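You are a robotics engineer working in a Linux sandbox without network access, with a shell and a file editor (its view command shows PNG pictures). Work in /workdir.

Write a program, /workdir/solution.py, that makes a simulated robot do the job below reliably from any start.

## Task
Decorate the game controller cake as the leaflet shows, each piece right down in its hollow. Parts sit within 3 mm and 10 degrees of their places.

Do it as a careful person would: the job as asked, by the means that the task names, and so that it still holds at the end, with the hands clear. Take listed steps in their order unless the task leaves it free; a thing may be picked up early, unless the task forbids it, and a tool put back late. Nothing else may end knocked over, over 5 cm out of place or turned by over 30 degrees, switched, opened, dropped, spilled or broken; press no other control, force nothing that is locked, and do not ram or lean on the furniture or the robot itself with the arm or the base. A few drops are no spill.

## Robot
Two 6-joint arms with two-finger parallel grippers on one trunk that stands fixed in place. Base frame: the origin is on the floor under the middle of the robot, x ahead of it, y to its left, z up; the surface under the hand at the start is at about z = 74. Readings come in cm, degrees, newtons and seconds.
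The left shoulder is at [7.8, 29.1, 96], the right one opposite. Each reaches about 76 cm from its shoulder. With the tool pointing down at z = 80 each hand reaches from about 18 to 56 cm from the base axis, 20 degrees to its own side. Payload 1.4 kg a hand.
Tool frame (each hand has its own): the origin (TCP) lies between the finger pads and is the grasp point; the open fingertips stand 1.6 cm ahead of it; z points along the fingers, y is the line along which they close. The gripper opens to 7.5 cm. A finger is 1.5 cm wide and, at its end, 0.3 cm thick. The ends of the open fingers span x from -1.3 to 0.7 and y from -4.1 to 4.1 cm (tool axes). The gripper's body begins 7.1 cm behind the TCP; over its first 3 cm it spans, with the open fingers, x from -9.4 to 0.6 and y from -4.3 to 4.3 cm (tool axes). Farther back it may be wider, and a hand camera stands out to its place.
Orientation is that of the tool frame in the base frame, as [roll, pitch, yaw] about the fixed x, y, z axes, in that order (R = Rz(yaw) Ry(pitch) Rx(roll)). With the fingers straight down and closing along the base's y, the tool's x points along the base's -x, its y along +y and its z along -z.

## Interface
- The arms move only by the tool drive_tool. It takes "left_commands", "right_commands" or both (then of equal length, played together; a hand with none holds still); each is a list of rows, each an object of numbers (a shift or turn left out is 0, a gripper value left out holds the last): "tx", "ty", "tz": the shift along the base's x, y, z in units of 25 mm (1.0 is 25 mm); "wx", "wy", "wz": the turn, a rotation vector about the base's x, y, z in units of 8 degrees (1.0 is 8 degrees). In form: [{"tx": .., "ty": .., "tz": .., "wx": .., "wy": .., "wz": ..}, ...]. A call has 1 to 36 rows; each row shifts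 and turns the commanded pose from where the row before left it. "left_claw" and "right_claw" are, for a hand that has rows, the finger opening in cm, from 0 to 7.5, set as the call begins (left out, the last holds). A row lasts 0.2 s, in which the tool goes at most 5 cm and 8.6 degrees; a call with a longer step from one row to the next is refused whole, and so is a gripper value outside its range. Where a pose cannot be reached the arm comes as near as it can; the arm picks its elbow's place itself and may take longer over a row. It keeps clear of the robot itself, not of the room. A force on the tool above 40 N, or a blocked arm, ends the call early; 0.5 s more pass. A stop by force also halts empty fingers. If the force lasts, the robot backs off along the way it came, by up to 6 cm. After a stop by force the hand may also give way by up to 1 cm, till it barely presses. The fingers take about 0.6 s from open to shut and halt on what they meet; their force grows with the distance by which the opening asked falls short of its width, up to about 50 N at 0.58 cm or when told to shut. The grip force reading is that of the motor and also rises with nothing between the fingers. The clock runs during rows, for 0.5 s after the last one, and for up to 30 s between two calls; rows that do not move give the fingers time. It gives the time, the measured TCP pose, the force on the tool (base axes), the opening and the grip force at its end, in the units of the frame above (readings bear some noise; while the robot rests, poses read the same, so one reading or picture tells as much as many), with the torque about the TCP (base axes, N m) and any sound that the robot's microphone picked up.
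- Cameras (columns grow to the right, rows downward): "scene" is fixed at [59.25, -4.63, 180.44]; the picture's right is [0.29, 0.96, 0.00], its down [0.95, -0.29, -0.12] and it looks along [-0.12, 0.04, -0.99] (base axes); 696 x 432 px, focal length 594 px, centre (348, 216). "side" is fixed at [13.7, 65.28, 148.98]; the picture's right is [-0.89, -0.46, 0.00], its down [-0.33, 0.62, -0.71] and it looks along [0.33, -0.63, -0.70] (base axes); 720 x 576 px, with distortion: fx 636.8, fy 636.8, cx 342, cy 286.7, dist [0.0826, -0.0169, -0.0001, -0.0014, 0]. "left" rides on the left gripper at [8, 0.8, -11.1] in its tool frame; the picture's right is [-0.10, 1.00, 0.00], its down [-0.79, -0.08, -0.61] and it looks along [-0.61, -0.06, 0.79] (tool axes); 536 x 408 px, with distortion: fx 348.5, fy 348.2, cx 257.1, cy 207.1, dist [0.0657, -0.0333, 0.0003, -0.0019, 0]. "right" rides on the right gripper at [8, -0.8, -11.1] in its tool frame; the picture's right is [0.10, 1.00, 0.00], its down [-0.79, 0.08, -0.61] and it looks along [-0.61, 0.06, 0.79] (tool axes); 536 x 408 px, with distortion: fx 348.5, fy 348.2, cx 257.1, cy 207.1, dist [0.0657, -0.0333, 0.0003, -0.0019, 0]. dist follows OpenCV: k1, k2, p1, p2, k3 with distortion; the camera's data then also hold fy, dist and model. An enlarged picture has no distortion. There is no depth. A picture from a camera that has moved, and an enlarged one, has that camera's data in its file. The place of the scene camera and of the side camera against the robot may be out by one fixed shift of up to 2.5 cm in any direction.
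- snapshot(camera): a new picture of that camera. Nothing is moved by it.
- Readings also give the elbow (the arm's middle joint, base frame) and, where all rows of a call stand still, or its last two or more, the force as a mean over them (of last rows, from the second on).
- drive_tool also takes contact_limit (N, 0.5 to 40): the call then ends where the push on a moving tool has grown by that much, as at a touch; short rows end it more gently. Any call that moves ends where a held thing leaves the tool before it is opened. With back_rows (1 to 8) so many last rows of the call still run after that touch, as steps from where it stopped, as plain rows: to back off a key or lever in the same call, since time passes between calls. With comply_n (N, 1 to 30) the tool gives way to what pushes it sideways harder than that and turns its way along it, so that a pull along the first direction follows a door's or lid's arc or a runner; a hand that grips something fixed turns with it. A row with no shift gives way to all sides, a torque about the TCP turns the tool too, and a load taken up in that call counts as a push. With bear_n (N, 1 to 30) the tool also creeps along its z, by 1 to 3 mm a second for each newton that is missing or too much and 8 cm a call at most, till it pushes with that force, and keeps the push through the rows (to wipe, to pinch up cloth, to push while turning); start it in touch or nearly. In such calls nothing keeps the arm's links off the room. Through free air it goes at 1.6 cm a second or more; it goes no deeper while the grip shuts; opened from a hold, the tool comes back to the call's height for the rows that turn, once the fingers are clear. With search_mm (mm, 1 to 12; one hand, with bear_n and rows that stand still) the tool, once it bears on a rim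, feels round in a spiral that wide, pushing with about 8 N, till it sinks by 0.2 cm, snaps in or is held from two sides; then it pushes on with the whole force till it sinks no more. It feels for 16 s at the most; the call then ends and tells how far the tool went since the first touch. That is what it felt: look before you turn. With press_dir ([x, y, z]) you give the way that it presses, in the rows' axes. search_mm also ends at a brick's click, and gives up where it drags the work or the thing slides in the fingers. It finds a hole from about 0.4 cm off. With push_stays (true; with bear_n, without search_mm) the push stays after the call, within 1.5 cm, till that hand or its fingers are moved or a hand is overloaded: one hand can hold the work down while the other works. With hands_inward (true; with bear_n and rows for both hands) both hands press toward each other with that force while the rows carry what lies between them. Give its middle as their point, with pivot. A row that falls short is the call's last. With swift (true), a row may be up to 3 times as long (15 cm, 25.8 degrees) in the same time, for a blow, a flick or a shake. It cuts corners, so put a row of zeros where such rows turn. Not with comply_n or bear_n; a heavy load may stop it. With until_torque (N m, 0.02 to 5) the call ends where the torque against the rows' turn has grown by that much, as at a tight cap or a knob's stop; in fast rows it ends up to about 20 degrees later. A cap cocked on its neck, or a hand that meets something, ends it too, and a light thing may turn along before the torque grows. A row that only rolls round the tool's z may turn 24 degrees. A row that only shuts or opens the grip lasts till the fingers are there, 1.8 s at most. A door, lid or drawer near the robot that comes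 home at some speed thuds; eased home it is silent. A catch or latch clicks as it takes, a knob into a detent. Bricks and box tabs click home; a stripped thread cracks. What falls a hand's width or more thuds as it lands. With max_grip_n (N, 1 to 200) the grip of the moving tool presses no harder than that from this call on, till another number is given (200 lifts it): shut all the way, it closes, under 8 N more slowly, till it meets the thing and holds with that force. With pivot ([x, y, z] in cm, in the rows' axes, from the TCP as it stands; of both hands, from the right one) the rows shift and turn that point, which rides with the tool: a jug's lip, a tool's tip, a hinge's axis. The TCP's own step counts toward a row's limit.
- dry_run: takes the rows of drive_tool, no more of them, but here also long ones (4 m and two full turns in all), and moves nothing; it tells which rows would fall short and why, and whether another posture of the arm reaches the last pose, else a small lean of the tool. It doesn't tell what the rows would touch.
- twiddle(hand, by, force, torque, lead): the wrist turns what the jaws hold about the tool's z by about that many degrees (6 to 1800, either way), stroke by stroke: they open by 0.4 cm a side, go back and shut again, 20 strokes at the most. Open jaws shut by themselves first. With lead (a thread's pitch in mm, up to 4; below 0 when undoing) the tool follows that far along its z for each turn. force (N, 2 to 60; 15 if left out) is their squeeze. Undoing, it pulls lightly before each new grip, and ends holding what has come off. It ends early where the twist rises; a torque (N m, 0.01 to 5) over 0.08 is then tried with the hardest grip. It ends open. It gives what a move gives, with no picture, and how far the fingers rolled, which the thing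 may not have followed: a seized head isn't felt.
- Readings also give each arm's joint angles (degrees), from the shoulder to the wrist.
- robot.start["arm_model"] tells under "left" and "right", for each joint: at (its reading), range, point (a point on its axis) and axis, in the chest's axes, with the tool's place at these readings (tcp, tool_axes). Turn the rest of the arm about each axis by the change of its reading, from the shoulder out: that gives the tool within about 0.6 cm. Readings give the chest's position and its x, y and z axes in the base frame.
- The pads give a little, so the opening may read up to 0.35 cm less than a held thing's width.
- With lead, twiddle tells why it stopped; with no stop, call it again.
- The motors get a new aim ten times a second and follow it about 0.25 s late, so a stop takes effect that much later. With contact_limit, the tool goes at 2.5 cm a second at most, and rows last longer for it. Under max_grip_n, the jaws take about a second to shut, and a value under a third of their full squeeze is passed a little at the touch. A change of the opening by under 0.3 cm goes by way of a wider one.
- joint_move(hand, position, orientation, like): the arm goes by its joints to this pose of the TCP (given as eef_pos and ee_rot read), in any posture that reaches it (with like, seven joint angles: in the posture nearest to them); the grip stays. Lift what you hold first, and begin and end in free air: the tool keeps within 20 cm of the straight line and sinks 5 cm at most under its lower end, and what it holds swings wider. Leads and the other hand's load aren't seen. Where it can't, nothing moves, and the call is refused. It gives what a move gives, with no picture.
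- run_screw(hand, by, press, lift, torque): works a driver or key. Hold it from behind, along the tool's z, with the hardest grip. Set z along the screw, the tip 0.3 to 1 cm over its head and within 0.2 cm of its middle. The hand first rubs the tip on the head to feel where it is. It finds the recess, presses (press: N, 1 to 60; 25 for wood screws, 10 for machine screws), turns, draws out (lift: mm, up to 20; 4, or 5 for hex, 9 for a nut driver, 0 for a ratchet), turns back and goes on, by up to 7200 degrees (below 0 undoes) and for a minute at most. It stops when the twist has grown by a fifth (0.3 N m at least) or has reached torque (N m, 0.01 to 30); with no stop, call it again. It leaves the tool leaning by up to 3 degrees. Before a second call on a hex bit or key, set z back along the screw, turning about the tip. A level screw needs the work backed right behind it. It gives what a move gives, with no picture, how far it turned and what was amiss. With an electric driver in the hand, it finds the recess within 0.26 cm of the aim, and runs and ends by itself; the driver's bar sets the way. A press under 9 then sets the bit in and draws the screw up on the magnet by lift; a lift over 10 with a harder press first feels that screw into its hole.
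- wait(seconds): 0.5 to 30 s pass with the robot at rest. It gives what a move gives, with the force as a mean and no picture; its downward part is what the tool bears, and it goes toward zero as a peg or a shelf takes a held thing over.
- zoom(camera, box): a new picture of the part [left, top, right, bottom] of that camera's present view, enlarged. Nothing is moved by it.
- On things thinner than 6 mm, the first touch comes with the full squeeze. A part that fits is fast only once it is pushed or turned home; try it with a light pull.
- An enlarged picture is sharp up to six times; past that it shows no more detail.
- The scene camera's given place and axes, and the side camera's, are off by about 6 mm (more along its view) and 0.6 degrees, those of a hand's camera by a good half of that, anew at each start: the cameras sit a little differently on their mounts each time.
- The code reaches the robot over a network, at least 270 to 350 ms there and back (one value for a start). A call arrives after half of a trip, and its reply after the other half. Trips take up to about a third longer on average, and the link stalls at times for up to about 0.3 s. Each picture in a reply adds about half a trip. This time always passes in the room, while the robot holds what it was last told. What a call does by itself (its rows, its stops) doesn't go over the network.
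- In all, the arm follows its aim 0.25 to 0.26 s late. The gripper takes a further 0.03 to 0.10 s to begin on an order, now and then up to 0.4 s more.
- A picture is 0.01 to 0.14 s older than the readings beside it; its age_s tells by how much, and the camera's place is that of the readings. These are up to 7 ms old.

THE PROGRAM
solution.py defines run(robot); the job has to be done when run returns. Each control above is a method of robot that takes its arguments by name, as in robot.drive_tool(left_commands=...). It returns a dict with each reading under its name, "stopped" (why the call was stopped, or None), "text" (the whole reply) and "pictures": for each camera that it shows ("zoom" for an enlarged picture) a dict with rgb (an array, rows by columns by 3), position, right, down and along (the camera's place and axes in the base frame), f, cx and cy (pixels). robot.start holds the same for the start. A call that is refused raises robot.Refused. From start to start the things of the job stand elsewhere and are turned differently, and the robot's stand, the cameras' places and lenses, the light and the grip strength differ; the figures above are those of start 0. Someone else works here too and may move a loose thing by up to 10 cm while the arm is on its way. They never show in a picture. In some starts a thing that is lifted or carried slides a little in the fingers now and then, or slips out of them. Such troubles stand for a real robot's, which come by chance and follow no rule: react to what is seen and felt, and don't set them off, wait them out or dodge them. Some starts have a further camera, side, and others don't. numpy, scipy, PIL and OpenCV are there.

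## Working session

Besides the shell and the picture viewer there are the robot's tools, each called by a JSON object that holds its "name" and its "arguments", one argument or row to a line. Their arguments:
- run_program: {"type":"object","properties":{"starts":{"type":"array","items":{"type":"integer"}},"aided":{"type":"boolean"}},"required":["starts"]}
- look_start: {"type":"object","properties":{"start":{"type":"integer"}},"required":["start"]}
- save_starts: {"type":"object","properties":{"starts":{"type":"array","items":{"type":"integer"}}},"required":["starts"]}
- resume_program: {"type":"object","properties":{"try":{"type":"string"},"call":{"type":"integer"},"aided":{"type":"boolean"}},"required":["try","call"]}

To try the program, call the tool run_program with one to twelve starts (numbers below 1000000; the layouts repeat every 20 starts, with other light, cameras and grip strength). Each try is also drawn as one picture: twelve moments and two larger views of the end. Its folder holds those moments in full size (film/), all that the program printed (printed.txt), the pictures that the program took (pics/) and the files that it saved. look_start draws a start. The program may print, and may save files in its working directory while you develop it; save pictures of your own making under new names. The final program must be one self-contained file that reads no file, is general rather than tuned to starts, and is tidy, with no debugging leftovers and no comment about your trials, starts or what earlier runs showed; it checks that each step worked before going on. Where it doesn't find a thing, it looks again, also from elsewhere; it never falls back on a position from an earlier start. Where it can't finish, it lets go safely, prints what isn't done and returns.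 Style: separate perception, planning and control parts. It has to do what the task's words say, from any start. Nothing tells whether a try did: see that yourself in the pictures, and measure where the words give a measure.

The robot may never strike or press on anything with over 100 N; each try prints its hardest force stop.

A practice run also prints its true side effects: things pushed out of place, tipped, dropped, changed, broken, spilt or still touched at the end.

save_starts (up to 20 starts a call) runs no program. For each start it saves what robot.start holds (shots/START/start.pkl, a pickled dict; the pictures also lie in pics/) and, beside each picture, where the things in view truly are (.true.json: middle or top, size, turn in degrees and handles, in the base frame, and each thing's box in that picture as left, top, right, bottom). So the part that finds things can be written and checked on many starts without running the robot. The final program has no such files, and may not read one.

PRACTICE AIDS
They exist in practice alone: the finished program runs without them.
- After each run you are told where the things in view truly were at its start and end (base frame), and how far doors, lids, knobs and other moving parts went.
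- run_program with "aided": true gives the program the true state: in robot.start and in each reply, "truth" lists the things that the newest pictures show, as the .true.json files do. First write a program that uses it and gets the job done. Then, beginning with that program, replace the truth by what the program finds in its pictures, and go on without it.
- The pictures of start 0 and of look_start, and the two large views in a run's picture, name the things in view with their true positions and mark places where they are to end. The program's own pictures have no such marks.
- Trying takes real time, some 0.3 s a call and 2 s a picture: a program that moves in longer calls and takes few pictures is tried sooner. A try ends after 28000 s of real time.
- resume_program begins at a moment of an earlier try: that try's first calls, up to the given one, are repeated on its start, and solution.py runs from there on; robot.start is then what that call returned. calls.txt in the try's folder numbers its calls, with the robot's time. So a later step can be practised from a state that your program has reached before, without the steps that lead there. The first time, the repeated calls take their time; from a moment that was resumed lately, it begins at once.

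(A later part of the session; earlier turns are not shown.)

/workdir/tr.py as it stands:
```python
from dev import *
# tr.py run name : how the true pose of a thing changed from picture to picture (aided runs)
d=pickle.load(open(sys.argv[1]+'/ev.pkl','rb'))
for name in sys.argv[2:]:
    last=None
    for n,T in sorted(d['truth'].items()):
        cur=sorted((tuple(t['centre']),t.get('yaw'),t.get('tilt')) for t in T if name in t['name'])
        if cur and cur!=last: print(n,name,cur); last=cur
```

{"name": "run_program", "arguments": {
  "starts": [60,61,67,68,70],
  "aided": true
}}

```text
start 60: the program ran to its end; ended at 1040 s after 526 calls; force stops 0; side effects: none; picture: runs/026_start60/film.png
truly, at the start (base frame, cm): controller cake middle [52.2, 2.0, 77.0], turned -88.0 degrees; pink sugar button middle [48.4, -15.7, 75.0], turned -161.0 degrees; green sugar button middle [63.9, -20.9, 75.0], turned -156.0 degrees; yellow sugar button middle [58.1, -36.9, 75.0], turned 139.0 degrees; orange sugar button middle [37.9, -26.6, 75.0], turned 19.0 degrees; sugar cross middle [44.3, 38.8, 75.9], turned -108.0 degrees; sugar bar middle [38.4, 26.1, 74.9], turned 84.0 degrees; chocolate thumb stick middle [50.8, 26.9, 77.4], turned -21.0 degrees; sugar bar middle [36.5, 30.6, 74.9], turned -129.0 degrees; chocolate thumb stick middle [36.3, 15.3, 76.4], turned 73.0 degrees; red sugar button middle [46.5, -30.5, 75.9], turned 90.0 degrees; stick board middle [52.4, 30.8, 75.4], turned -90.0 degrees; button board middle [51.5, -26.5, 74.5], turned -90.0 degrees
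truly, at the end (base frame, cm): controller cake middle [52.2, 2.0, 77.0], turned -88.0 degrees; pink sugar button middle [48.4, -15.7, 75.0], turned -161.0 degrees; green sugar button middle [63.9, -20.9, 75.0], turned -156.0 degrees; yellow sugar button middle [58.1, -36.9, 75.0], turned 139.0 degrees; orange sugar button middle [37.9, -26.6, 75.0], turned 19.0 degrees; sugar cross middle [54.3, 11.0, 80.3], turned 92.0 degrees; sugar bar middle [55.8, 0.2, 80.3], turned 91.0 degrees; chocolate thumb stick middle [51.4, 25.5, 76.2], turned 9.0 degrees; sugar bar middle [28.1, 38.0, 74.9], turned -128.0 degrees; chocolate thumb stick middle [36.3, 15.3, 76.4], turned 73.0 degrees; red sugar button middle [46.5, -30.5, 75.9], turned 90.0 degrees; button board middle [51.5, -26.5, 74.5], turned -90.0 degrees; stick board middle [52.4, 30.8, 75.4], turned -90.0 degrees
[43] cross: the cross slipped out of the fingers
[59] bar: the bar slipped out of the fingers
[74] bar: the bar slipped out of the fingers
[152] Not in place: bar, orange button, pink button, green button, yellow button, stick, stick

start 61: the program ran to its end; ended at 1301 s after 605 calls; force stops 0; side effects: none; picture: runs/026_start61/film.png
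truly, at the start (base frame, cm): controller cake middle [53.3, 2.0, 77.0], turned 89.0 degrees; pink sugar button middle [59.0, -33.9, 75.9], turned 126.0 degrees; green sugar button middle [54.5, -18.1, 75.9], turned -71.0 degrees; yellow sugar button middle [51.5, -23.3, 75.9], turned 65.0 degrees; orange sugar button middle [63.0, -31.4, 75.0], turned -1.0 degrees; sugar cross middle [38.5, 38.1, 75.5], turned -30.0 degrees; sugar bar middle [53.8, 41.9, 74.9], turned 57.0 degrees; chocolate thumb stick middle [52.1, 36.5, 77.4], turned 161.0 degrees; sugar bar middle [52.0, 21.7, 75.9], turned 170.0 degrees; chocolate thumb stick middle [65.3, 30.8, 76.4], turned 7.0 degrees; red sugar button middle [46.5, -30.5, 75.9], turned 90.0 degrees; button board middle [51.5, -26.5, 74.5], turned -90.0 degrees; stick board middle [49.7, 29.9, 75.4], turned -91.0 degrees
truly, at the end (base frame, cm): controller cake middle [53.3, 2.0, 77.0], turned 89.0 degrees; pink sugar button middle [48.4, 10.9, 80.3], turned 130.0 degrees; green sugar button middle [51.1, 13.3, 80.3], turned -47.0 degrees; yellow sugar button middle [53.5, 10.8, 80.4], turned 94.0 degrees; orange sugar button middle [50.9, 8.4, 80.3], turned 51.0 degrees; sugar cross middle [50.7, -6.8, 80.3], turned 0.0 degrees; sugar bar middle [49.7, 3.9, 80.3], turned -91.0 degrees; chocolate thumb stick middle [55.7, 5.9, 80.4], turned 129.0 degrees; sugar bar middle [49.7, -0.1, 80.3], turned -91.0 degrees; chocolate thumb stick middle [55.7, -2.1, 80.4], turned -21.0 degrees; red sugar button middle [46.5, -30.5, 75.9], turned 90.0 degrees; stick board middle [49.7, 29.9, 75.4], turned -91.0 degrees; button board middle [51.5, -26.5, 74.5], turned -90.0 degrees
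[52] bar: the bar slipped out of the fingers
[101] green button: the green button slipped out of the fingers
[115] pink button: the pink button slipped out of the fingers
[131] stick: the stick slipped out of the fingers
[162] All pieces are in place.

start 67: the program ran to its end; ended at 1677 s after 768 calls; force stops 0; side effects: none; picture: runs/026_start67/film.png
truly, at the start (base frame, cm): controller cake middle [52.8, 1.2, 77.0], turned -91.0 degrees; pink sugar button middle [49.5, -22.5, 75.9], turned 71.0 degrees; green sugar button middle [36.5, -1.0, 75.0], turned 53.0 degrees; yellow sugar button middle [63.7, -29.3, 75.0], turned -142.0 degrees; orange sugar button middle [56.1, -39.2, 75.0], turned 67.0 degrees; sugar cross middle [43.5, 38.2, 75.9], turned -98.0 degrees; sugar bar middle [38.0, 2.7, 74.9], turned -180.0 degrees; chocolate thumb stick middle [51.5, 31.5, 77.4], turned -60.0 degrees; sugar bar middle [59.0, 22.9, 75.9], turned 34.0 degrees; chocolate thumb stick middle [64.5, 29.7, 76.4], turned -139.0 degrees; red sugar button middle [46.5, -30.5, 75.9], turned 90.0 degrees; stick board middle [52.9, 30.3, 75.4], turned -86.0 degrees; button board middle [51.5, -26.5, 74.5], turned -90.0 degrees
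truly, at the end (base frame, cm): controller cake middle [52.8, 1.2, 77.0], turned -91.0 degrees; pink sugar button middle [57.6, -7.7, 80.3], turned -23.0 degrees; green sugar button middle [55.0, -10.2, 80.3], turned 33.0 degrees; yellow sugar button middle [52.5, -7.6, 80.4], turned -130.0 degrees; orange sugar button middle [55.1, -5.2, 80.3], turned 93.0 degrees; sugar cross middle [55.4, 9.9, 80.3], turned -91.0 degrees; sugar bar middle [56.5, 3.1, 80.3], turned -90.0 degrees; chocolate thumb stick middle [50.5, 5.2, 80.4], turned -87.0 degrees; sugar bar middle [56.4, -0.9, 80.3], turned 91.0 degrees; chocolate thumb stick middle [50.4, -2.7, 80.4], turned 170.0 degrees; red sugar button middle [46.5, -30.5, 75.9], turned 90.0 degrees; button board middle [51.5, -26.5, 74.5], turned -90.0 degrees; stick board middle [52.9, 30.3, 75.4], turned -86.0 degrees
[68] bar: the bar won't go into its hollow
[81] bar: the bar slipped out of the fingers
[109] pink button: the pink button slipped out of the fingers
[116] pink button: the pink button slipped out of the fingers
[184] stick: the stick slipped out of the fingers
[205] All pieces are in place.

start 68: the program ran to its end; ended at 3460 s after 1741 calls; force stops 0; side effects: none; picture: runs/026_start68/film.png
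truly, at the start (base frame, cm): controller cake middle [51.7, 7.0, 77.0], turned -91.0 degrees; pink sugar button middle [38.1, -20.9, 75.0], turned 111.0 degrees; green sugar button middle [36.6, -5.9, 75.0], turned 109.0 degrees; yellow sugar button middle [59.7, -29.8, 75.9], turned -172.0 degrees; orange sugar button middle [62.5, -20.2, 75.0], turned -3.0 degrees; sugar cross middle [47.2, 46.3, 74.9], turned 31.0 degrees; sugar bar middle [36.9, 5.6, 74.9], turned 32.0 degrees; chocolate thumb stick middle [36.6, 26.3, 76.4], turned -146.0 degrees; sugar bar middle [59.6, 37.2, 75.9], turned -105.0 degrees; chocolate thumb stick middle [52.3, 37.0, 77.4], turned -37.0 degrees; red sugar button middle [46.5, -25.5, 75.9], turned 90.0 degrees; button board middle [51.5, -21.5, 74.5], turned -90.0 degrees; stick board middle [51.5, 34.5, 75.4], turned -90.0 degrees
truly, at the end (base frame, cm): controller cake middle [50.0, 4.5, 77.0], turned -90.0 degrees; pink sugar button middle [38.1, -20.9, 75.0], turned 111.0 degrees; green sugar button middle [36.6, -5.9, 75.0], turned 109.0 degrees; yellow sugar button middle [59.7, -29.8, 75.9], turned -172.0 degrees; orange sugar button middle [62.5, -20.2, 75.0], turned -3.0 degrees; sugar cross middle [52.5, 13.2, 80.3], turned 0.0 degrees; sugar bar middle [53.6, 2.5, 80.3], turned 92.0 degrees; chocolate thumb stick middle [36.6, 26.3, 76.4], turned -146.0 degrees; sugar bar middle [60.6, 21.9, 74.6], turned -170.0 degrees; chocolate thumb stick middle [52.3, 37.0, 77.4], turned -37.0 degrees; red sugar button middle [46.5, -25.5, 75.9], turned 90.0 degrees; stick board middle [51.5, 34.5, 75.4], turned -90.0 degrees; button board middle [51.5, -21.5, 74.5], turned -90.0 degrees
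[45] cross: the cross slipped out of the fingers
[85] bar: the bar won't go into its hollow
[109] bar: the bar won't go into its hollow
[117] bar: the bar sits otherwise in the fingers than was planned for
[129] bar: the bar sits otherwise in the fingers than was planned for
[151] bar: the bar won't go into its hollow
[167] bar: the bar won't go into its hollow
[185] bar: the bar won't go into its hollow
[194] bar: the bar doesn't show clearly in the fingers
[196] bar: the bar sits otherwise in the fingers than was planned for
[228] bar: the bar doesn't seem to sit right
[257] bar: the bar doesn't show clearly in the fingers
[269] bar: the bar sits otherwise in the fingers than was planned for
[292] bar: the bar doesn't show clearly in the fingers
[312] bar: the bar sits otherwise in the fingers than was planned for
[336] bar: the bar sits otherwise in the fingers than was planned for
[351] bar: the bar slipped out of the fingers
[445] Not in place: bar, orange button, pink button, green button, yellow button, stick, stick

start 70: the program ran to its end; ended at 1115 s after 558 calls; force stops 0; side effects: none; picture: runs/026_start70/film.png
truly, at the start (base frame, cm): controller cake middle [51.7, 2.3, 77.0], turned -85.0 degrees; pink sugar button middle [37.3, -18.3, 75.0], turned -141.0 degrees; green sugar button middle [36.1, -23.1, 75.0], turned 118.0 degrees; yellow sugar button middle [63.6, -32.3, 75.0], turned 5.0 degrees; orange sugar button middle [36.4, -3.5, 75.0], turned -151.0 degrees; sugar cross middle [43.9, 32.9, 75.9], turned 80.0 degrees; sugar bar middle [54.2, 35.2, 75.9], turned 95.0 degrees; chocolate thumb stick middle [61.8, 37.8, 76.4], turned -74.0 degrees; sugar bar middle [37.0, 22.4, 74.9], turned -137.0 degrees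; chocolate thumb stick middle [63.0, 26.1, 76.4], turned -34.0 degrees; red sugar button middle [46.5, -30.5, 75.9], turned 90.0 degrees; stick board middle [51.5, 29.5, 75.4], turned -90.0 degrees; button board middle [51.5, -26.5, 74.5], turned -90.0 degrees
truly, at the end (base frame, cm): controller cake middle [51.7, 2.3, 77.0], turned -85.0 degrees; pink sugar button middle [57.4, -6.0, 80.3], turned -133.0 degrees; green sugar button middle [55.0, -8.8, 80.3], turned 121.0 degrees; yellow sugar button middle [52.3, -6.5, 80.4], turned -14.0 degrees; orange sugar button middle [54.6, -3.8, 80.3], turned -170.0 degrees; sugar cross middle [53.3, 11.3, 80.3], turned 5.0 degrees; sugar bar middle [55.2, 4.6, 80.3], turned 94.0 degrees; chocolate thumb stick middle [48.9, 6.1, 80.4], turned -1.0 degrees; sugar bar middle [55.4, 0.7, 80.3], turned -85.0 degrees; chocolate thumb stick middle [49.7, -1.9, 80.4], turned -46.0 degrees; red sugar button middle [46.5, -30.5, 75.9], turned 90.0 degrees; button board middle [51.5, -26.5, 74.5], turned -90.0 degrees; stick board middle [51.5, 29.7, 75.4], turned -90.0 degrees
[43] cross: the cross slipped out of the fingers
[71] bar: the bar doesn't show clearly in the fingers
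[113] yellow button: the yellow button slipped out of the fingers
[131] stick: the stick slipped out of the fingers
[145] stick: the stick slipped out of the fingers
[158] All pieces are in place.
```

```bash
cd /workdir; grep -n "INJECT" runs/026_start*/log.txt; echo; awk '/INJECT DROP bar/{c++} c>=2' runs/026_start60/log.txt | cut -c1-170 | head -70
```

```text
runs/026_start60/log.txt:23:[43|99] INJECT DROP cross [53.02 25.18 84.69]
runs/026_start60/log.txt:52:[59|148] INJECT DROP bar [56.1   5.01 86.65]
runs/026_start60/log.txt:79:[74|194] INJECT DROP bar [39.47 30.29 83.16]
runs/026_start61/log.txt:23:[43|99] INJECT SLIDE cross [-0.03  0.   -0.19] 8.963322153781178
runs/026_start61/log.txt:41:[52|134] INJECT DROP bar [49.75 21.16 83.02]
runs/026_start61/log.txt:67:[66|181] INJECT SLIDE bar [-0.22  0.   -0.11] -4.120897251459743
runs/026_start61/log.txt:90:[79|225] INJECT SLIDE yellow button [-0.18  0.   -0.2 ] -10.693540488708145
runs/026_start61/log.txt:113:[92|270] INJECT SLIDE orange button [-0.3   0.    0.28] 2.462952770745318
runs/026_start61/log.txt:130:[101|299] INJECT DROP green button [54.71 -9.45 84.58]
runs/026_start61/log.txt:156:[115|348] INJECT DROP pink button [47.29  8.88 89.74]
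runs/026_start61/log.txt:188:[131|402] INJECT DROP stick [59.58 12.57 85.61]
runs/026_start61/log.txt:227:[154|479] INJECT SLIDE stick [0.06 0.   0.34] -0.17045734900139564
runs/026_start67/log.txt:23:[43|102] INJECT SLIDE cross [-0.37  0.    0.06] 0.9203945176992648
runs/026_start67/log.txt:41:[52|129] INJECT SLIDE bar [-0.3   0.    0.21] -3.9189668833654867
runs/026_start67/log.txt:101:[81|226] INJECT DROP bar [59.09 20.81 83.16]
runs/026_start67/log.txt:148:[109|328] INJECT DROP pink button [ 54.15 -14.84  83.18]
runs/026_start67/log.txt:160:[116|354] INJECT DROP pink button [55.87 -9.04 83.53]
runs/026_start67/log.txt:173:[125|381] INJECT SLIDE pink button [-0.27  0.    0.38] -6.0103861534421865
runs/026_start67/log.txt:199:[140|434] INJECT SLIDE orange button [0.03 0.   0.12] 8.392878636441509
runs/026_start67/log.txt:257:[173|531] INJECT SLIDE stick [-0.26  0.   -0.17] -4.536461269362329
runs/026_start67/log.txt:277:[184|566] INJECT DROP stick [47.82 -2.98 88.78]
runs/026_start67/log.txt:289:[191|590] INJECT SLIDE stick [0.37 0.   0.33] -4.876918491243773
runs/026_start68/log.txt:25:[45|106] INJECT DROP cross [52.62 13.   83.42]
runs/026_start68/log.txt:72:[67|181] INJECT SLIDE bar [0.33 0.   0.39] -9.04476406723056
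runs/026_start68/log.txt:693:[351|1273] INJECT DROP bar [58.53 28.25 84.15]
runs/026_start70/log.txt:23:[43|99] INJECT DROP cross [50.6  13.45 86.13]
runs/026_start70/log.txt:52:[59|151] INJECT SLIDE bar [-0.18  0.   -0.02] -0.8675019318487021
runs/026_start70/log.txt:69:[68|177] INJECT SLIDE bar [ 0.2   0.   -0.33] -7.868238448442449
runs/026_start70/log.txt:94:[82|217] INJECT SLIDE pink button [0.17 0.   0.32] 4.575278119674753
runs/026_start70/log.txt:111:[91|247] INJECT SLIDE green button [0.22 0.   0.12] 10.201143819006713
runs/026_start70/log.txt:131:[102|276] INJECT SLIDE orange button [ 0.18  0.   -0.22] -6.256472806389987
runs/026_start70/log.txt:151:[113|312] INJECT DROP yellow button [ 63.23 -29.96  82.83]
runs/026_start70/log.txt:183:[131|371] INJECT DROP stick [54.1  10.6  87.69]
runs/026_start70/log.txt:209:[145|420] INJECT DROP stick [56.87 24.1  85.82]

[74|194] INJECT DROP bar [39.47 30.29 83.16]
[74|195] SOUND heard: thud
[74|196] !!! bar: the bar slipped out of the fingers
[74|200] resync left True
[75|201] SEARCH bar [39.49 30.26 74.66]
[86|225] locate bar [46.01 -1.1  77.04] tilt 90 s[0.27 0.  ] UNCLEAR el [59, 25] 
[94|244] locate bar [58.29  4.55 81.48] tilt 0 s[0.26 0.27] UNCLEAR el [46, 24] 
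[95|246] locate bar [57.93  5.73 84.31] tilt 45 s[0.23 0.58 0.32] clear el [43, 15, 35] 
[96|248] locate bar [59.98  5.07 81.15] tilt 84 s[0.07 0.1  0.25 0.34] clear el [44, 19, 36, 35] 
[99|254] search -> None
[99|254] ===== bar t 995 cpu 128 sim 701
[99|254] SEARCH bar [56.97  3.59 80.06]
[104|264] locate bar [45.91  2.73 78.57] tilt 30 s[0.44 0.47] clear el [57, 30] 
[105|266] locate bar [45.75  2.57 78.12] tilt 68 s[0.11 0.3  0.  ] UNCLEAR el [57, 30, 48] 
[106|268] locate bar [45.66  2.46 77.87] tilt 73 s[0.45 0.33 0.   0.  ] clear el [57, 30, 48, 45] 
[111|279] locate bar [60.41  2.62 78.44] tilt 99 s[0.47 0.39] clear el [45, 27] 
[112|282] locate bar [59.3   1.68 79.7 ] tilt 90 s[0.44 0.31 0.45] clear el [45, 27, 46] 
[113|284] locate bar [61.54  2.59 80.09] tilt 95 s[0.01 0.19 0.   0.47] UNCLEAR el [43, 25, 45, 38] 
[125|311] locate bar [45.22 -2.04 78.87] tilt 0 s[0.15 0.31] UNCLEAR el [59, 30] 
[126|313] locate bar [45.41 -2.05 78.64] tilt 90 s[0.14 0.19 0.1 ] UNCLEAR el [59, 30, 48] 
[127|315] locate bar [45.21 -2.37 78.9 ] tilt 28 s[0.09 0.27 0.12 0.  ] UNCLEAR el [59, 30, 48, 48] 
[128|318] search -> None
[128|318] ===== bar t 1252 cpu 159 sim 887
[128|318] SEARCH bar [56.97  3.59 80.06]
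[146|358] locate bar [59.    3.98 80.72] tilt 0 s[0.5  0.34] UNCLEAR el [47, 21] 
[147|360] locate bar [60.09  3.3  80.55] tilt 22 s[0.14 0.12 0.56] UNCLEAR el [47, 22, 35] 
[148|362] locate bar [60.01  3.72 81.4 ] tilt 15 s[0.   0.15 0.52 0.34] UNCLEAR el [47, 22, 35, 32] 
[152|371] search -> None
[152|372] !!! Not in place: bar, orange button, pink button, green button, yellow button, stick, stick
[152|372] end t 1448 cpu 176
```

```bash
cd /workdir; awk '/===== bar/{c++} c>=1' runs/026_start68/log.txt | cut -c1-150 | head -100; python tr.py runs/026_start68 cake | head -20
```

```text
[64|170] ===== bar t 697 cpu 105 sim 465
[65|174]   aim_at [0.   0.05 0.04] [-0.4  0.  -0.1] s [0.96] 160 
[66|176]   aim_at [ 0.03 -0.01  0.03] [-0.7 -0.2 -0.1] s [0.95] 160 
[66|177]     trim [ 0.04 -0.1  -0.05] -> [ 0.04 -0.1  -0.05]
[66|178]   shut left 2.49 lean 23 tips 1.18
[67|180]   check_hold [-0.02  0.02  0.07] [ 0.5  0.5 -0.3] s [0.78] 113 
[67|180] dest [53.64  6.08 81.2 ] tilt 0 IN bend 49 lean 23
[67|181] INJECT SLIDE bar [0.33 0.   0.39] -9.04476406723056
[68|184]     rims left [0. 0. 0.] 0.07/221 0.24/198 doubt 0.35
[69|185]   measure [-0.1   0.05  0.7 ] [-0.   0.1  0.1] s [0.88 0.08] 122 
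[69|185]     over seat [-0.17 -0.21  2.97] tilt 8.9 yaw 0.1
[69|190]     line_up [ 3.14 -1.76  6.91] -> [0.02 0.03 0.01] 5
[70|191]     rims left [0. 0. 0.] 0.17/169 0.26/156 doubt 0.35
[71|192]   measure [-0.08 -0.05 -0.1 ] [-0.1  2.1  0.2] s [0.91 0.09] 126 
[71|192]     over seat [0.17 0.11 1.35] tilt 2.1 yaw -0.6
[71|195]     line_up [ 0.1   0.1  -0.01] -> [ 0.03  0.   -0.02] 3
[72|196]     rims left [0. 0. 0.] 0.07/161 0.26/160 doubt 0.35
[73|197]   measure [-0.03  0.15  0.42] [ 0.   1.1 -0. ] s [0.89 0.12] 110 
[73|197]     over seat [-0.08  0.13  1.78] tilt 1.6 yaw 0.5
[73|199]     line_up [ 0.21 -0.21  0.02] -> [-0.01 -0.01  0.01] 2
[73|200]   dip 1.36 sunk [-0.15  0.06 -0.45] F [-10.5, 5.2, 0.0]
[73|202]   dip -0.28 sunk [-0.18  0.04 -0.65] F [-2.5, 1.0, -1.4]
[73|202]   MISSED [-0.18  0.04 -0.65]
[74|203]     rims left [0. 0. 0.] 0.33/164 0.29/278 doubt 0.35
[75|204]   measure [-0.02  0.18  0.47] [-0.  -1.1 -0.1] s [0.87 0.11] 102 
[75|204]     over seat [-0.19  0.14  1.72] tilt 2.0 yaw 0.2
[75|206]     line_up [ 0.12 -0.28  0.02] -> [ 0.02 -0.03 -0.02] 2
[76|207]     rims left [0. 0. 0.] 0.08/177 0.23/268 doubt 0.35
[77|208]   measure [-0.03  0.05  0.12] [-0.1 -0.4 -0.1] s [0.92 0.09] 114 
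[77|208]     over seat [-0.01  0.21  1.8 ] tilt 2.8 yaw -0.1
[77|209]     line_up [ 0.06 -0.09 -0.05] -> [ 0.05 -0.   -0.05] 1
[77|210]   dip 1.76 sunk [-0.29  0.12 -0.98] F [-0.4, 0.6, 5.0]
[77|212]   dip 0.31 sunk [-0.33  0.08 -1.09] F [-6.7, 3.4, 0.0]
[77|212]   MISSED [-0.33  0.08 -1.09]
[78|213]     rims left [0. 0. 0.] 0.07/181 0.24/264 doubt 0.35
[79|214]   measure [-0.03  0.05  0.12] [-0.2  0.9  0. ] s [0.9  0.09] 112 
[79|214]     over seat [-0.03  0.2   1.81] tilt 1.7 yaw 1.4
[79|221]     line_up [ 0.2  -0.27  0.02] -> [ 0.03 -0.09 -0.03] 6
[80|222]     rims left [0. 0. 0.] 0.07/184 0.24/263 doubt 0.35
[81|223]   measure [-0.02  0.06  0.13] [-0.   0.7  0.1] s [0.86 0.08] 110 
[81|223]     over seat [0.05 0.31 1.85] tilt 1.6 yaw 0.9
[81|230]     line_up [ 0.1  -0.17  0.01] -> [-0.19 -0.06 -0.02] 6
[82|231]     rims left [0. 0. 0.] 0.03/242 0.23/265 doubt 0.35
[83|232]   measure [-0.02  0.05  0.1 ] [ 0.3  0.5 -0.2] s [0.88 0.06] 109 
[83|232]     over seat [0.07 0.55 1.86] tilt 1.7 yaw -0.4
[83|239]     line_up [-0.12 -0.14  0.02] -> [-0.31  0.06 -0.04] 6
[84|240]     rims left [0. 0. 0.] 0.03/218 0.23/261 doubt 0.35
[85|241]   measure [-0.01  0.05  0.12] [ 0.1 -0.4  0.1] s [0.91 0.05] 108 
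[85|241]     over seat [0.22 0.71 1.96] tilt 1.4 yaw 0.7
[85|248]     line_up [-0.28 -0.02 -0.04] -> [-0.35  0.02 -0.05] 6
[85|249]   dip 2.03 sunk [-0.82  0.2  -1.24] F [0.0, 0.0, 9.7]
[85|251]   dip 0.56 sunk [-0.81  0.3  -1.33] F [-0.1, -0.1, 6.9]
[85|251]   MISSED [-0.81  0.3  -1.33]
[85|251] !!! bar: the bar won't go into its hollow
[85|252] dest [53.64  6.08 81.2 ] tilt 0 IN bend 35 lean 18
[86|257]     rims left [0. 0. 0.] 0.06/108 0.44/226 doubt 0.35
[87|258]   measure [0.06 0.09 0.28] [ 0.1 -1.4 -0.2] s [0.92 0.05] 110 
[87|258]     over seat [-0.2  -0.72  0.95] tilt 1.1 yaw -0.0
[87|265]     line_up [ 0.84 -0.32  0.05] -> [ 0.12 -0.07  0.01] 6
[88|266]     rims left [0. 0. 0.] 0.03/118 0.27/270 doubt 0.35
[89|267]   measure [0.05 0.06 0.12] [-0.2 -1.3  0.1] s [0.92 0.07] 112 
[89|267]     over seat [-0.08  0.01  1.01] tilt 2.5 yaw 0.1
[89|274]     line_up [ 0.08 -0.14  0.01] -> [0.07 0.19 0.02] 6
[90|275]     rims left [0. 0. 0.] 0.07/134 0.30/271 doubt 0.35
[91|276]   measure [-0.06  0.12  0.38] [ 0.  -0.1  0.1] s [0.93 0.09] 108 
[91|276]     over seat [ 0.13 -0.05  1.34] tilt 2.8 yaw -0.5
[91|282]     line_up [0.24 0.01 0.02] -> [ 0.03 -0.01 -0.02] 6
[92|283]     rims left [0. 0. 0.] 0.07/170 0.16/253 doubt 0.35
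[93|284]   measure [-0.11  0.15  0.47] [ 0.1 -0.6  0.1] s [0.92 0.11] 106 
[93|284]     over seat [-0.05  0.03  1.81] tilt 3.8 yaw -0.4
[93|291]     line_up [ 0.28 -0.24  0.03] -> [ 0.09 -0.17  0.01] 6
[93|292]   dip 1.79 sunk [-0.27  0.04 -1.  ] F [-11.3, 5.4, 6.8]
[93|294]   dip 0.32 sunk [-0.36  0.12 -1.09] F [1.2, -0.2, 4.9]
[93|294]   MISSED [-0.36  0.12 -1.09]
[94|295]     rims left [0. 0. 0.] 0.07/180 0.28/263 doubt 0.35
[95|296]   measure [-0.02  0.07  0.16] [-0.1  0.2 -0.2] s [0.91 0.08] 112 
[95|296]     over seat [0.03 0.27 1.85] tilt 3.6 yaw -0.3
[95|303]     line_up [ 0.08 -0.07 -0.03] -> [-0.14  0.01 -0.02] 6
[96|304]     rims left [0. 0. 0.] 0.04/187 0.15/249 doubt 0.35
[97|305]   measure [-0.02  0.03  0.08] [-0.3  1.1  0.3] s [0.91 0.07] 111 
[97|305]     over seat [0.05 0.46 1.87] tilt 2.5 yaw 0.2
[97|312]     line_up [-0.07 -0.04  0.02] -> [-0.24  0.12 -0.03] 6
[98|313]     rims left [0. 0. 0.] 0.03/224 0.28/258 doubt 0.35
[99|314]   measure [-0.    0.02  0.05] [ 0.2  0.7 -0. ] s [0.84 0.06] 111 
[99|314]     over seat [0.17 0.61 1.93] tilt 2.0 yaw -0.1
[99|321]     line_up [-0.21  0.08 -0.03] -> [-0.3   0.17 -0.04] 6
[100|322]     rims left [0. 0. 0.] 0.03/237 0.15/244 doubt 0.35
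[101|323]   measure [-0.01  0.02  0.05] [0.  0.3 0. ] s [0.85 0.05] 111 
[101|323]     over seat [0.24 0.71 1.97] tilt 1.1 yaw -0.0
[101|330]     line_up [-0.28  0.15 -0.04] -> [-0.43  0.22 -0.05] 6
[101|331]   dip 2.08 sunk [-0.96  0.45 -1.3 ] F [1.6, -1.1, 10.6]
[101|333]   dip 0.55 sunk [-0.97  0.49 -1.33] F [7.8, -3.6, 9.5]
[101|333]   MISSED [-0.97  0.49 -1.33]
[102|334]     rims left [0. 0. 0.] 0.04/223 0.24/258 doubt 0.35
[103|335]   measure [ 0.03 -0.01 -0.05] [-0.   0.5  0.1] s [0.84 0.01] 109 
[103|335]     over seat [0.38 1.04 1.88] tilt 0.7 yaw 0.2
[103|342]     line_up [-0.71  0.19 -0.06] -> [-0.69  0.26 -0.07] 6
[104|343]     rims left [0. 0. 0.] 0.04/223 0.24/258 doubt 0.35
[105|344]   measure [-0.01  0.    0.02] [-0.1  0.1  0. ] s [0.91 0.  ] 110 
[105|344]     over seat [0.45 1.03 1.94] tilt 0.3 yaw 0.2
1 cake [((51.7, 7.0, 77.0), -91.0, 0)]
4 cake [((51.7, 7.0, 77.0), -91.0, 0), ((77.8, 13.3, 87.3), -89.0, 0)]
5 cake [((51.7, 7.0, 77.0), -91.0, 0)]
11 cake [((51.7, 7.0, 77.0), -91.0, 0), ((77.8, 13.3, 87.3), -89.0, 0)]
16 cake [((50.0, 4.6, 77.0), -90.0, 0), ((77.8, 13.3, 87.3), -89.0, 0)]
22 cake [((50.0, 4.6, 77.0), -90.0, 0)]
23 cake [((50.0, 4.6, 77.0), -90.0, 0), ((77.8, 13.3, 87.3), -89.0, 0)]
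31 cake [((50.0, 4.6, 77.0), -90.0, 0)]
33 cake [((50.0, 4.6, 77.0), -90.0, 0), ((77.8, 13.3, 87.3), -89.0, 0)]
36 cake [((50.0, 4.6, 77.0), -90.0, 0)]
42 cake [((50.0, 4.6, 77.0), -90.0, 0), ((77.8, 13.3, 87.3), -89.0, 0)]
98 cake [((50.0, 4.5, 77.0), -90.0, 0), ((77.8, 13.3, 87.3), -89.0, 0)]
198 cake [((50.0, 4.5, 77.0), -90.0, 0)]
199 cake [((50.0, 4.5, 77.0), -90.0, 0), ((77.8, 13.3, 87.3), -89.0, 0)]
235 cake [((50.0, 4.5, 77.0), -90.0, 0)]
241 cake [((50.0, 4.5, 77.0), -90.0, 0), ((77.8, 13.3, 87.3), -89.0, 0)]
259 cake [((50.0, 4.5, 77.0), -90.0, 0)]
260 cake [((50.0, 4.5, 77.0), -90.0, 0), ((77.8, 13.3, 87.3), -89.0, 0)]
262 cake [((50.0, 4.5, 77.0), -90.0, 0)]
263 cake [((50.0, 4.5, 77.0), -90.0, 0), ((77.8, 13.3, 87.3), -89.0, 0)]
```

```bash
cd /workdir; head -60 runs/026_start68/log.txt | cut -c1-150; python t34.py runs/026_start68 9 20; sed -n 25,50p runs/026_start68/calls.txt | cut -c1-120; cat t34.py tr.py
```

```text
[0|3] resync left True
[0|6] resync right True
[2|9] mount 0.58
[7|19] mount 0.73
[20|48] cake [49.84  4.29 80.65] -93.1 2 1
[22|52] locate cross [47.13 43.88 75.59] tilt 0 s[0.91 0.88] clear el [62, 26] 
[24|56] locate stick [51.86 34.39 78.12] tilt 0 s[0.81 0.86] clear el [56, 26] 
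[26|60] locate bar [59.08 34.29 76.58] tilt 0 s[0.91 0.79] clear el [66, 25] 
[28|64] locate stick [35.65 24.29 77.13] tilt 0 s[0.89 0.85] clear el [61, 26] 
[30|68] locate bar [35.    3.39 75.58] tilt 0 s[0.91 0.88] clear el [64, 27] 
[32|73] locate green button [36.17 -6.13 74.53] tilt 0 s[0.64 0.85] clear el [60, 35] [1. 1.]
[34|77] locate orange button [ 62.   -20.71  75.55] tilt 0 s[0.13 0.69] clear el [55, 32] [1. 1.]
[35|80] locate orange button [ 62.01 -20.7   75.57] tilt 0 s[0.11 0.68 0.86] clear el [55, 32, 40] [1. 1. 1.]
[37|84] locate pink button [ 36.57 -21.41  74.48] tilt 0 s[0.83 0.83] clear el [60, 35] [0.7 1. ]
[39|88] locate red button [ 45.06 -26.29  75.98] tilt 0 s[0.91 0.48] clear el [60, 27] [1. 0.]
[40|90] locate red button [ 45.66 -25.85  75.69] tilt 0 s[0.06 0.77 0.92] clear el [59, 27, 48] [1.  1.  0.9]
[42|94] locate yellow button [ 58.74 -30.51  76.28] tilt 2 s[0.84 0.86] clear el [52, 25] [0.8 0.8]
[42|94] ===== cross t 491 cpu 90 sim 304
[43|97]   aim_at [-0.01  0.03  0.01] [0.2 0.3 0.4] s [0.95] 224 
[44|99]   aim_at [ 0.09 -0.15  0.01] [-0.1  0.  -0.6] s [0.94] 223 
[44|101]     trim [-0.01 -0.13  0.  ] -> [ 0.01 -0.01  0.  ]
[44|102]   shut left 4.93 lean 15 tips 1.12
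[45|104]   check_hold [-0.07  0.11  0.  ] [ 0.2 -0.3 -0.3] s [0.96] 191 
[45|104] dest [52.81 12.94 81.2 ] tilt 0 IN bend 51 lean 16
[45|106] INJECT DROP cross [52.62 13.   83.42]
[45|108] !!! cross: the cross slipped out of the fingers
[45|112] resync left True
[47|115] locate cross [52.62 12.72 81.51] tilt 0 s[0.92 0.95] clear el [55, 26] 
[48|118]   aim_at [ 0.06  0.08 -0.05] [ 0.  -0.  -0.2] s [0.91] 153 
[49|120]   aim_at [0.04 0.07 0.01] [-0.1  0.1  0.4] s [0.92] 153 
[49|121]     trim [-0.05 -0.03 -0.07] -> [-0.05 -0.03 -0.07]
[49|122]   shut left 4.92 lean 22 tips 1.04
[50|124]   check_hold [ 0.   -0.01 -0.03] [-0.3 -0.1 -0.7] s [0.9] 189 
[50|124] dest [52.81 12.94 81.2 ] tilt 0 IN bend 47 lean 23
[51|127]     rims left [0. 0. 0.] 0.07/255 0.37/167 doubt 0.35
[52|128]   measure [-0.12  0.3   0.13] [-0.3 -0.3  0.3] s [0.95 0.34] 345 
[52|128]     over seat [-0.26 -0.07  2.79] tilt 0.6 yaw 0.1
[52|133]     line_up [ 0.74 -0.45  0.04] -> [ 0.02 -0.04 -0.04] 5
[53|134]     rims left [0. 0. 0.] 0.21/301 0.22/252 doubt 0.35
[54|135]   measure [0.1  0.11 0.07] [ 0.1 -0.1 -0.1] s [0.93 0.3 ] 345 
[54|135]     over seat [-0.14  0.22  1.13] tilt 1.0 yaw -0.8
[54|139]     line_up [-0.04 -0.16  0.  ] -> [ 0.03 -0.04 -0.05] 4
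[55|140]     rims left [0. 0. 0.] 0.20/299 0.29/274 doubt 0.35
[56|141]   measure [0.04 0.07 0.01] [-0.1  0.2 -0.1] s [0.88 0.29] 344 
[56|141]     over seat [-0.09  0.19  1.17] tilt 1.6 yaw -0.7
[56|148]     line_up [ 0.01 -0.11 -0.01] -> [ 0.02  0.06 -0.03] 6
[57|149]     rims left [ 1.67  1.   -0.6 ] 0.15/294 0.68/269 doubt 0.01
[58|150]   measure [0.11 0.76 0.51] [ 0.6 -0.1  0.1] s [0.9  0.84] 319 
[58|150]     over seat [-1.79  1.88  1.11] tilt 1.8 yaw -0.6
[58|154]     line_up [-1.84 -1.69 -0.14] -> [ 0.02 -0.   -0.03] 4
[58|155]   dip 1.19 sunk [ 0.02  0.06 -0.05] F [-4.3, 2.0, -0.7]
[58|157]   dip -0.70 sunk [-0.18  0.16 -0.69] F [5.7, -1.6, -0.1]
[58|157]   MISSED [-0.18  0.16 -0.69]
[59|158]     rims left [ 0.11  0.26 -0.2 ] 0.16/281 0.88/278 doubt 0.01
[60|159]   measure [-0.01  0.01  0.01] [-0.1  0.1 -0.1] s [0.93 0.93] 336 
[60|159]     over seat [-0.12  0.31  1.15] tilt 2.4 yaw -1.3
[60|161]     line_up [-0.15 -0.16  0.02] -> [-0.02 -0.03 -0.  ] 2
[62|163]     rims right [0.01 0.   0.02] 0.69/175 0.69/175 doubt 0.01
[62|163]   measure [0.   0.02 0.02] [-0.1 -0.  -0. ] s [0.95 0.92] 333 
[62|163]     over seat [0.05 0.17 1.2 ] tilt 2.8 yaw -0.2
9 right swing F [0.6, 1.2, -0.2]
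    start [ 32.  19.  73.  74.  -4. -17.] tcp [ 37.38 -10.37 101.9 ] z [ 0.25  0.07 -0.97] x [-0.93 -0.25 -0.26] J [[15.0, -24.0, 121.0], [36.0, -11.0, 126.0], [37.0, -10.0, 119.0]]
    c [ 40.   8.  93.  74.  -2. -25.] tcp [ 27.55 -10.6   99.  ] z [ 0.08  0.02 -1.  ] x [-0.96 -0.26 -0.09] J [[11.0, -26.0, 122.0], [30.0, -10.0, 123.0], [30.0, -10.0, 116.0]]
    end [ 39.   8.  92.  75.  -2. -24.] tcp [ 27.47 -10.84  99.04] z [ 0.08  0.01 -1.  ] x [-0.96 -0.26 -0.08] J [[11.0, -26.0, 122.0], [30.0, -10.0, 123.0], [30.0, -10.0, 116.0]]
10 right swing F [0.4, -0.3, -0.5]
    start [ 39.   8.  92.  75.  -2. -24.] tcp [ 27.47 -10.84  99.04] z [ 0.08  0.01 -1.  ] x [-0.96 -0.26 -0.08] J [[11.0, -26.0, 122.0], [30.0, -10.0, 123.0], [30.0, -10.0, 116.0]]
    c [ -5. -15. 117.  73.  -0.  -0.] tcp [ 23.93 -31.57  98.  ] z [ 0.09 -0.01 -1.  ] x [-0.99  0.09 -0.09] J [[1.0, -30.0, 121.0], [26.0, -32.0, 122.0], [27.0, -32.0, 115.0]]
    end [ -5. -15. 117.  73.  -0.   0.] tcp [ 23.97 -31.52  98.07] z [ 0.09 -0.01 -1.  ] x [-0.99  0.08 -0.09] J [[1.0, -30.0, 121.0], [26.0, -32.0, 122.0], [27.0, -32.0, 115.0]]
10 left swing F [-6.4, 0.2, -2.4]
    start [  5. -15. 117.  73.   0.   0.] tcp [23.88 31.47 98.08] z [ 0.09  0.01 -1.  ] x [-0.99 -0.08 -0.09] J [[1.0, 30.0, 121.0], [26.0, 32.0, 122.0], [27.0, 32.0, 115.0]]
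    c [-11.  43.  66.  63. -21. -74.] tcp [52.06 19.13 88.45] z [ 0.06 -0.38 -0.92] x [-0.05  0.92 -0.38] J [[26.0, 26.0, 115.0], [50.0, 22.0, 113.0], [51.0, 21.0, 105.0]]
    end [-11.  43.  67.  62. -21. -74.] tcp [52.12 19.24 88.42] z [ 0.06 -0.38 -0.92] x [-0.05  0.92 -0.38] J [[26.0, 26.0, 115.0], [50.0, 22.0, 113.0], [51.0, 21.0, 105.0]]
11 left swing F [1.5, -1.4, 0.9]
    start [-11.  43.  67.  62. -21. -74.] tcp [52.12 19.24 88.42] z [ 0.06 -0.38 -0.92] x [-0.05  0.92 -0.38] J [[26.0, 26.0, 115.0], [50.0, 22.0, 113.0], [51.0, 21.0, 105.0]]
    c [-32.  35.  66.  73.  -5. -54.] tcp [43.09  9.13 94.44] z [ 0.04 -0.14 -0.99] x [-0.06  0.99 -0.14] J [[21.0, 21.0, 118.0], [42.0, 8.0, 119.0], [43.0, 7.0, 112.0]]
    end [-32.  35.  65.  73.  -6. -54.] tcp [43.03  8.74 94.39] z [ 0.04 -0.14 -0.99] x [-0.05  0.99 -0.15] J [[21.0, 21.0, 118.0], [42.0, 7.0, 119.0], [43.0, 7.0, 111.0]]
12 left swing F [1.7, -0.3, 0.9]
    start [-32.  35.  65.  73.  -6. -54.] tcp [43.03  8.74 94.39] z [ 0.04 -0.14 -0.99] x [-0.05  0.99 -0.15] J [[21.0, 21.0, 118.0], [42.0, 7.0, 119.0], [43.0, 7.0, 111.0]]
    c [-27.   7. 117.  16.   1.   1.] tcp [42.4  11.8  92.07] z [ 0.57 -0.28 -0.77] x [-0.69  0.34 -0.64] J [[11.0, 28.0, 122.0], [32.0, 17.0, 113.0], [36.0, 15.0, 108.0]]
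    end [-27.   7. 117.  17.   0.   0.] tcp [42.31 11.85 91.93] z [ 0.57 -0.28 -0.78] x [-0.7   0.34 -0.63] J [[11.0, 28.0, 122.0], [32.0, 17.0, 113.0], [36.0, 15.0, 108.0]]
13 left swing F [2.0, -1.7, 0.7]
    start [-27.   7. 117.  17.   0.   0.] tcp [42.31 11.85 91.93] z [ 0.57 -0.28 -0.78] x [-0.7   0.34 -0.63] J [[11.0, 28.0, 122.0], [32.0, 17.0, 113.0], [36.0, 15.0, 108.0]]
    c [-30.  41.  55.  69.   9.  33.] tcp [46.59  6.65 95.04] z [ 0.29  0.   -0.96] x [-0.95 -0.07 -0.29] J [[23.0, 20.0, 116.0], [44.0, 8.0, 119.0], [46.0, 7.0, 112.0]]
    end [-30.  41.  55.  69.   9.  33.] tcp [46.75  6.65 95.08] z [ 0.3   0.   -0.96] x [-0.95 -0.07 -0.3 ] J [[23.0, 20.0, 116.0], [44.0, 8.0, 119.0], [46.0, 7.0, 112.0]]
14 left swing F [-4.6, 5.3, -2.5]
    start [-30.  41.  55.  69.   9.  33.] tcp [46.75  6.65 95.08] z [ 0.3   0.   -0.96] x [-0.95 -0.07 -0.3 ] J [[23.0, 20.0, 116.0], [44.0, 8.0, 119.0], [46.0, 7.0, 112.0]]
    c [-48.  47.  57.  57.  34.  62.] tcp [45.26 -4.68 91.4 ] z [ 0.6   0.17 -0.78] x [-0.73 -0.27 -0.62] J [[20.0, 14.0, 114.0], [37.0, -5.0, 114.0], [39.0, -6.0, 107.0]]
    end [-49.  47.  57.  58.  34.  62.] tcp [44.81 -4.93 91.14] z [ 0.59  0.17 -0.79] x [-0.74 -0.27 -0.62] J [[20.0, 14.0, 114.0], [37.0, -5.0, 114.0], [38.0, -7.0, 107.0]]
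15 left swing F [1.6, 0.1, 0.3]
    start [-49.  47.  57.  58.  34.  62.] tcp [44.81 -4.93 91.14] z [ 0.59  0.17 -0.79] x [-0.74 -0.27 -0.62] J [[20.0, 14.0, 114.0], [37.0, -5.0, 114.0], [38.0, -7.0, 107.0]]
    c [  5. -15. 117.  73.  -0.  -0.] tcp [23.93 31.57 98.  ] z [ 0.09  0.01 -1.  ] x [-0.99 -0.09 -0.09] J [[1.0, 30.0, 121.0], [26.0, 32.0, 122.0], [27.0, 32.0, 115.0]]
    end [  5. -15. 117.  73.   0.  -0.] tcp [23.89 31.6  97.94] z [ 0.08  0.01 -1.  ] x [-0.99 -0.09 -0.09] J [[1.0, 30.0, 121.0], [26.0, 32.0, 122.0], [27.0, 32.0, 115.0]]
15 right swing F [0.6, 1.8, 0.5]
    start [ -5. -15. 117.  73.  -0.   0.] tcp [ 23.96 -31.55  98.07] z [ 0.09 -0.01 -1.  ] x [-0.99  0.08 -0.09] J [[1.0, -30.0, 121.0], [26.0, -32.0, 122.0], [27.0, -32.0, 115.0]]
    c [ 56.  61.  40.  70. -30. -78.] tcp [39.28 11.47 86.44] z [ 0.49 -0.17 -0.86] x [-0.78  0.36 -0.51] J [[20.0, -9.0, 109.0], [34.0, 12.0, 110.0], [35.0, 13.0, 103.0]]
    end [ 57.  61.  40.  70. -30. -78.] tcp [39.07 12.11 86.22] z [ 0.49 -0.15 -0.86] x [-0.78  0.36 -0.51] J [[20.0, -9.0, 109.0], [34.0, 12.0, 110.0], [34.0, 13.0, 103.0]]
16 right swing F [-1.8, -2.1, -1.0]
    start [ 57.  61.  40.  70. -30. -78.] tcp [39.07 12.11 86.22] z [ 0.49 -0.15 -0.86] x [-0.78  0.36 -0.51] J [[20.0, -9.0, 109.0], [34.0, 12.0, 110.0], [34.0, 13.0, 103.0]]
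    c [ 27.  51.  44.  82.  14. -96.] tcp [45.8  -0.16 93.81] z [-0.07  0.24 -0.97] x [-0.36  0.9   0.25] J [[26.0, -20.0, 112.0], [48.0, -8.0, 116.0], [49.0, -8.0, 109.0]]
    end [ 27.  51.  45.  82.  14. -96.] tcp [45.8  -0.6  93.52] z [-0.07  0.23 -0.97] x [-0.35  0.9   0.24] J [[26.0, -20.0, 113.0], [48.0, -9.0, 116.0], [49.0, -8.0, 109.0]]
17 right swing F [2.7, 2.3, 0.1]
    start [ 27.  51.  45.  82.  14. -96.] tcp [45.8  -0.6  93.52] z [-0.07  0.23 -0.97] x [-0.35  0.9   0.24] J [[26.0, -20.0, 113.0], [48.0, -9.0, 116.0], [49.0, -8.0, 109.0]]
    c [39. 23. 98. 20. -1. -2.] tcp [43.6   0.12 91.54] z [ 0.5   0.38 -0.78] x [-0.63 -0.45 -0.63] J [[16.0, -22.0, 120.0], [34.0, -7.0, 113.0], [38.0, -4.0, 107.0]]
    end [39. 23. 98. 20. -1. -2.] tcp [43.58 -0.06 91.31] z [ 0.5   0.38 -0.78] x [-0.64 -0.45 -0.62] J [[16.0, -22.0, 120.0], [35.0, -7.0, 113.0], [38.0, -4.0, 107.0]]
18 right swing F [-3.4, -3.7, -1.7]
    start [39. 23. 98. 20. -1. -2.] tcp [43.58 -0.06 91.31] z [ 0.5   0.38 -0.78] x [-0.64 -0.45 -0.62] J [[16.0, -22.0, 120.0], [35.0, -7.0, 113.0], [38.0, -4.0, 107.0]]
    c [36. 47. 48. 62.  6. 14.] tcp [47.71  0.83 93.9 ] z [ 0.26  0.31 -0.91] x [-0.57 -0.72 -0.4 ] J [[23.0, -17.0, 114.0], [44.0, -3.0, 118.0], [46.0, -1.0, 111.0]]
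    end [36. 46. 49. 61.  6. 14.] tcp [47.59  0.83 94.04] z [ 0.26  0.32 -0.91] x [-0.57 -0.72 -0.41] J [[23.0, -18.0, 114.0], [43.0, -3.0, 118.0], [46.0, -1.0, 111.0]]
19 right swing F [-4.1, -1.6, -1.3]
    start [36. 46. 49. 61.  6. 14.] tcp [47.59  0.83 94.04] z [ 0.26  0.32 -0.91] x [-0.57 -0.72 -0.41] J [[23.0, -18.0, 114.0], [43.0, -3.0, 118.0], [46.0, -1.0, 111.0]]
    c [22. 54. 44. 53. 25. 38.] tcp [57.14 -4.38 91.94] z [ 0.25  0.56 -0.79] x [-0.31 -0.72 -0.62] J [[28.0, -21.0, 112.0], [51.0, -12.0, 114.0], [54.0, -11.0, 108.0]]
    end [22. 54. 45. 52. 25. 38.] tcp [57.2  -4.73 91.81] z [ 0.26  0.56 -0.79] x [-0.32 -0.72 -0.61] J [[28.0, -21.0, 112.0], [51.0, -12.0, 114.0], [54.0, -11.0, 108.0]]
20 right swing F [0.2, -0.3, 0.2]
    start [22. 54. 45. 52. 25. 38.] tcp [57.2  -4.73 91.81] z [ 0.26  0.56 -0.79] x [-0.32 -0.72 -0.61] J [[28.0, -21.0, 112.0], [51.0, -12.0, 114.0], [54.0, -11.0, 108.0]]
    c [ -5. -15. 117.  73.  -0.  -0.] tcp [ 23.93 -31.57  98.  ] z [ 0.09 -0.01 -1.  ] x [-0.99  0.09 -0.09] J [[1.0, -30.0, 121.0], [26.0, -32.0, 122.0], [27.0, -32.0, 115.0]]
    end [ -5. -15. 117.  74.   0.   0.] tcp [ 23.84 -31.56  98.02] z [ 0.08 -0.01 -1.  ] x [-0.99  0.08 -0.08] J [[1.0, -30.0, 121.0], [26.0, -32.0, 122.0], [27.0, -32.0, 115.0]]
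20 left swing F [-3.4, -1.1, -1.7]
    start [  5. -15. 117.  73.   0.   0.] tcp [23.89 31.63 97.94] z [ 0.08  0.01 -1.  ] x [-0.99 -0.09 -0.09] J [[1.0, 30.0, 121.0], [26.0, 32.0, 122.0], [27.0, 32.0, 115.0]]
    c [23. 40. 77. 56.  6. 43.] tcp [46.58 45.8  85.92] z [ 0.08  0.14 -0.99] x [-0.39 -0.91 -0.16] J [[24.0, 37.0, 116.0], [46.0, 47.0, 110.0], [47.0, 47.0, 103.0]]
    end [23. 40. 77. 55.  6. 43.] tcp [46.32 45.95 85.77] z [ 0.07  0.14 -0.99] x [-0.39 -0.91 -0.16] J [[23.0, 38.0, 116.0], [46.0, 47.0, 110.0], [47.0, 48.0, 103.0]]
25 43.3 s zoom
26 45.7 s drive_tool
27 46.1 s zoom
28 49.4 s drive_tool
29 77.7 s dry_run
30 82.0 s drive_tool
31 82.4 s zoom
32 83.0 s dry_run
33 85.6 s drive_tool
34 86.0 s zoom
35 86.5 s dry_run
36 90.2 s drive_tool
37 90.5 s zoom
38 91.2 s dry_run
39 94.7 s drive_tool
40 95.0 s zoom
41 95.6 s dry_run
42 98.0 s drive_tool
43 98.4 s zoom
44 99.0 s dry_run
45 103.6 s drive_tool
46 104.1 s dry_run
47 109.1 s drive_tool
48 109.5 s zoom
49 110.1 s dry_run
50 113.6 s drive_tool
from dev import *
d=pickle.load(open(sys.argv[1]+'/ev.pkl','rb'))
n0,n1=int(sys.argv[2]),int(sys.argv[3])
st=d['start']
K={s:Kinematics(st['arm_model'][s],np.array(st['chest position'])) for s in ('left','right')}
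for m in d['moves']:
    if n0<=m['n']<=n1:
        k=K[m['side']]
        print(m['n'],m['side'],m['by'],'F',m['force'])
        for lab,q in [('start',m['start'])]+[('c',c) for c in m['corners']]+[('end',m['end'])]:
            T=k.forward(q); print('   ',lab,np.round(q/DEG),'tcp',T[:3,3],'z',T[:3,2],'x',T[:3,0],'J',k.joints(q)[1:].round(0).tolist())
from dev import *
# tr.py run name : how the true pose of a thing changed from picture to picture (aided runs)
d=pickle.load(open(sys.argv[1]+'/ev.pkl','rb'))
for name in sys.argv[2:]:
    last=None
    for n,T in sorted(d['truth'].items()):
        cur=sorted((tuple(t['centre']),t.get('yaw'),t.get('tilt')) for t in T if name in t['name'])
        if cur and cur!=last: print(n,name,cur); last=cur
```

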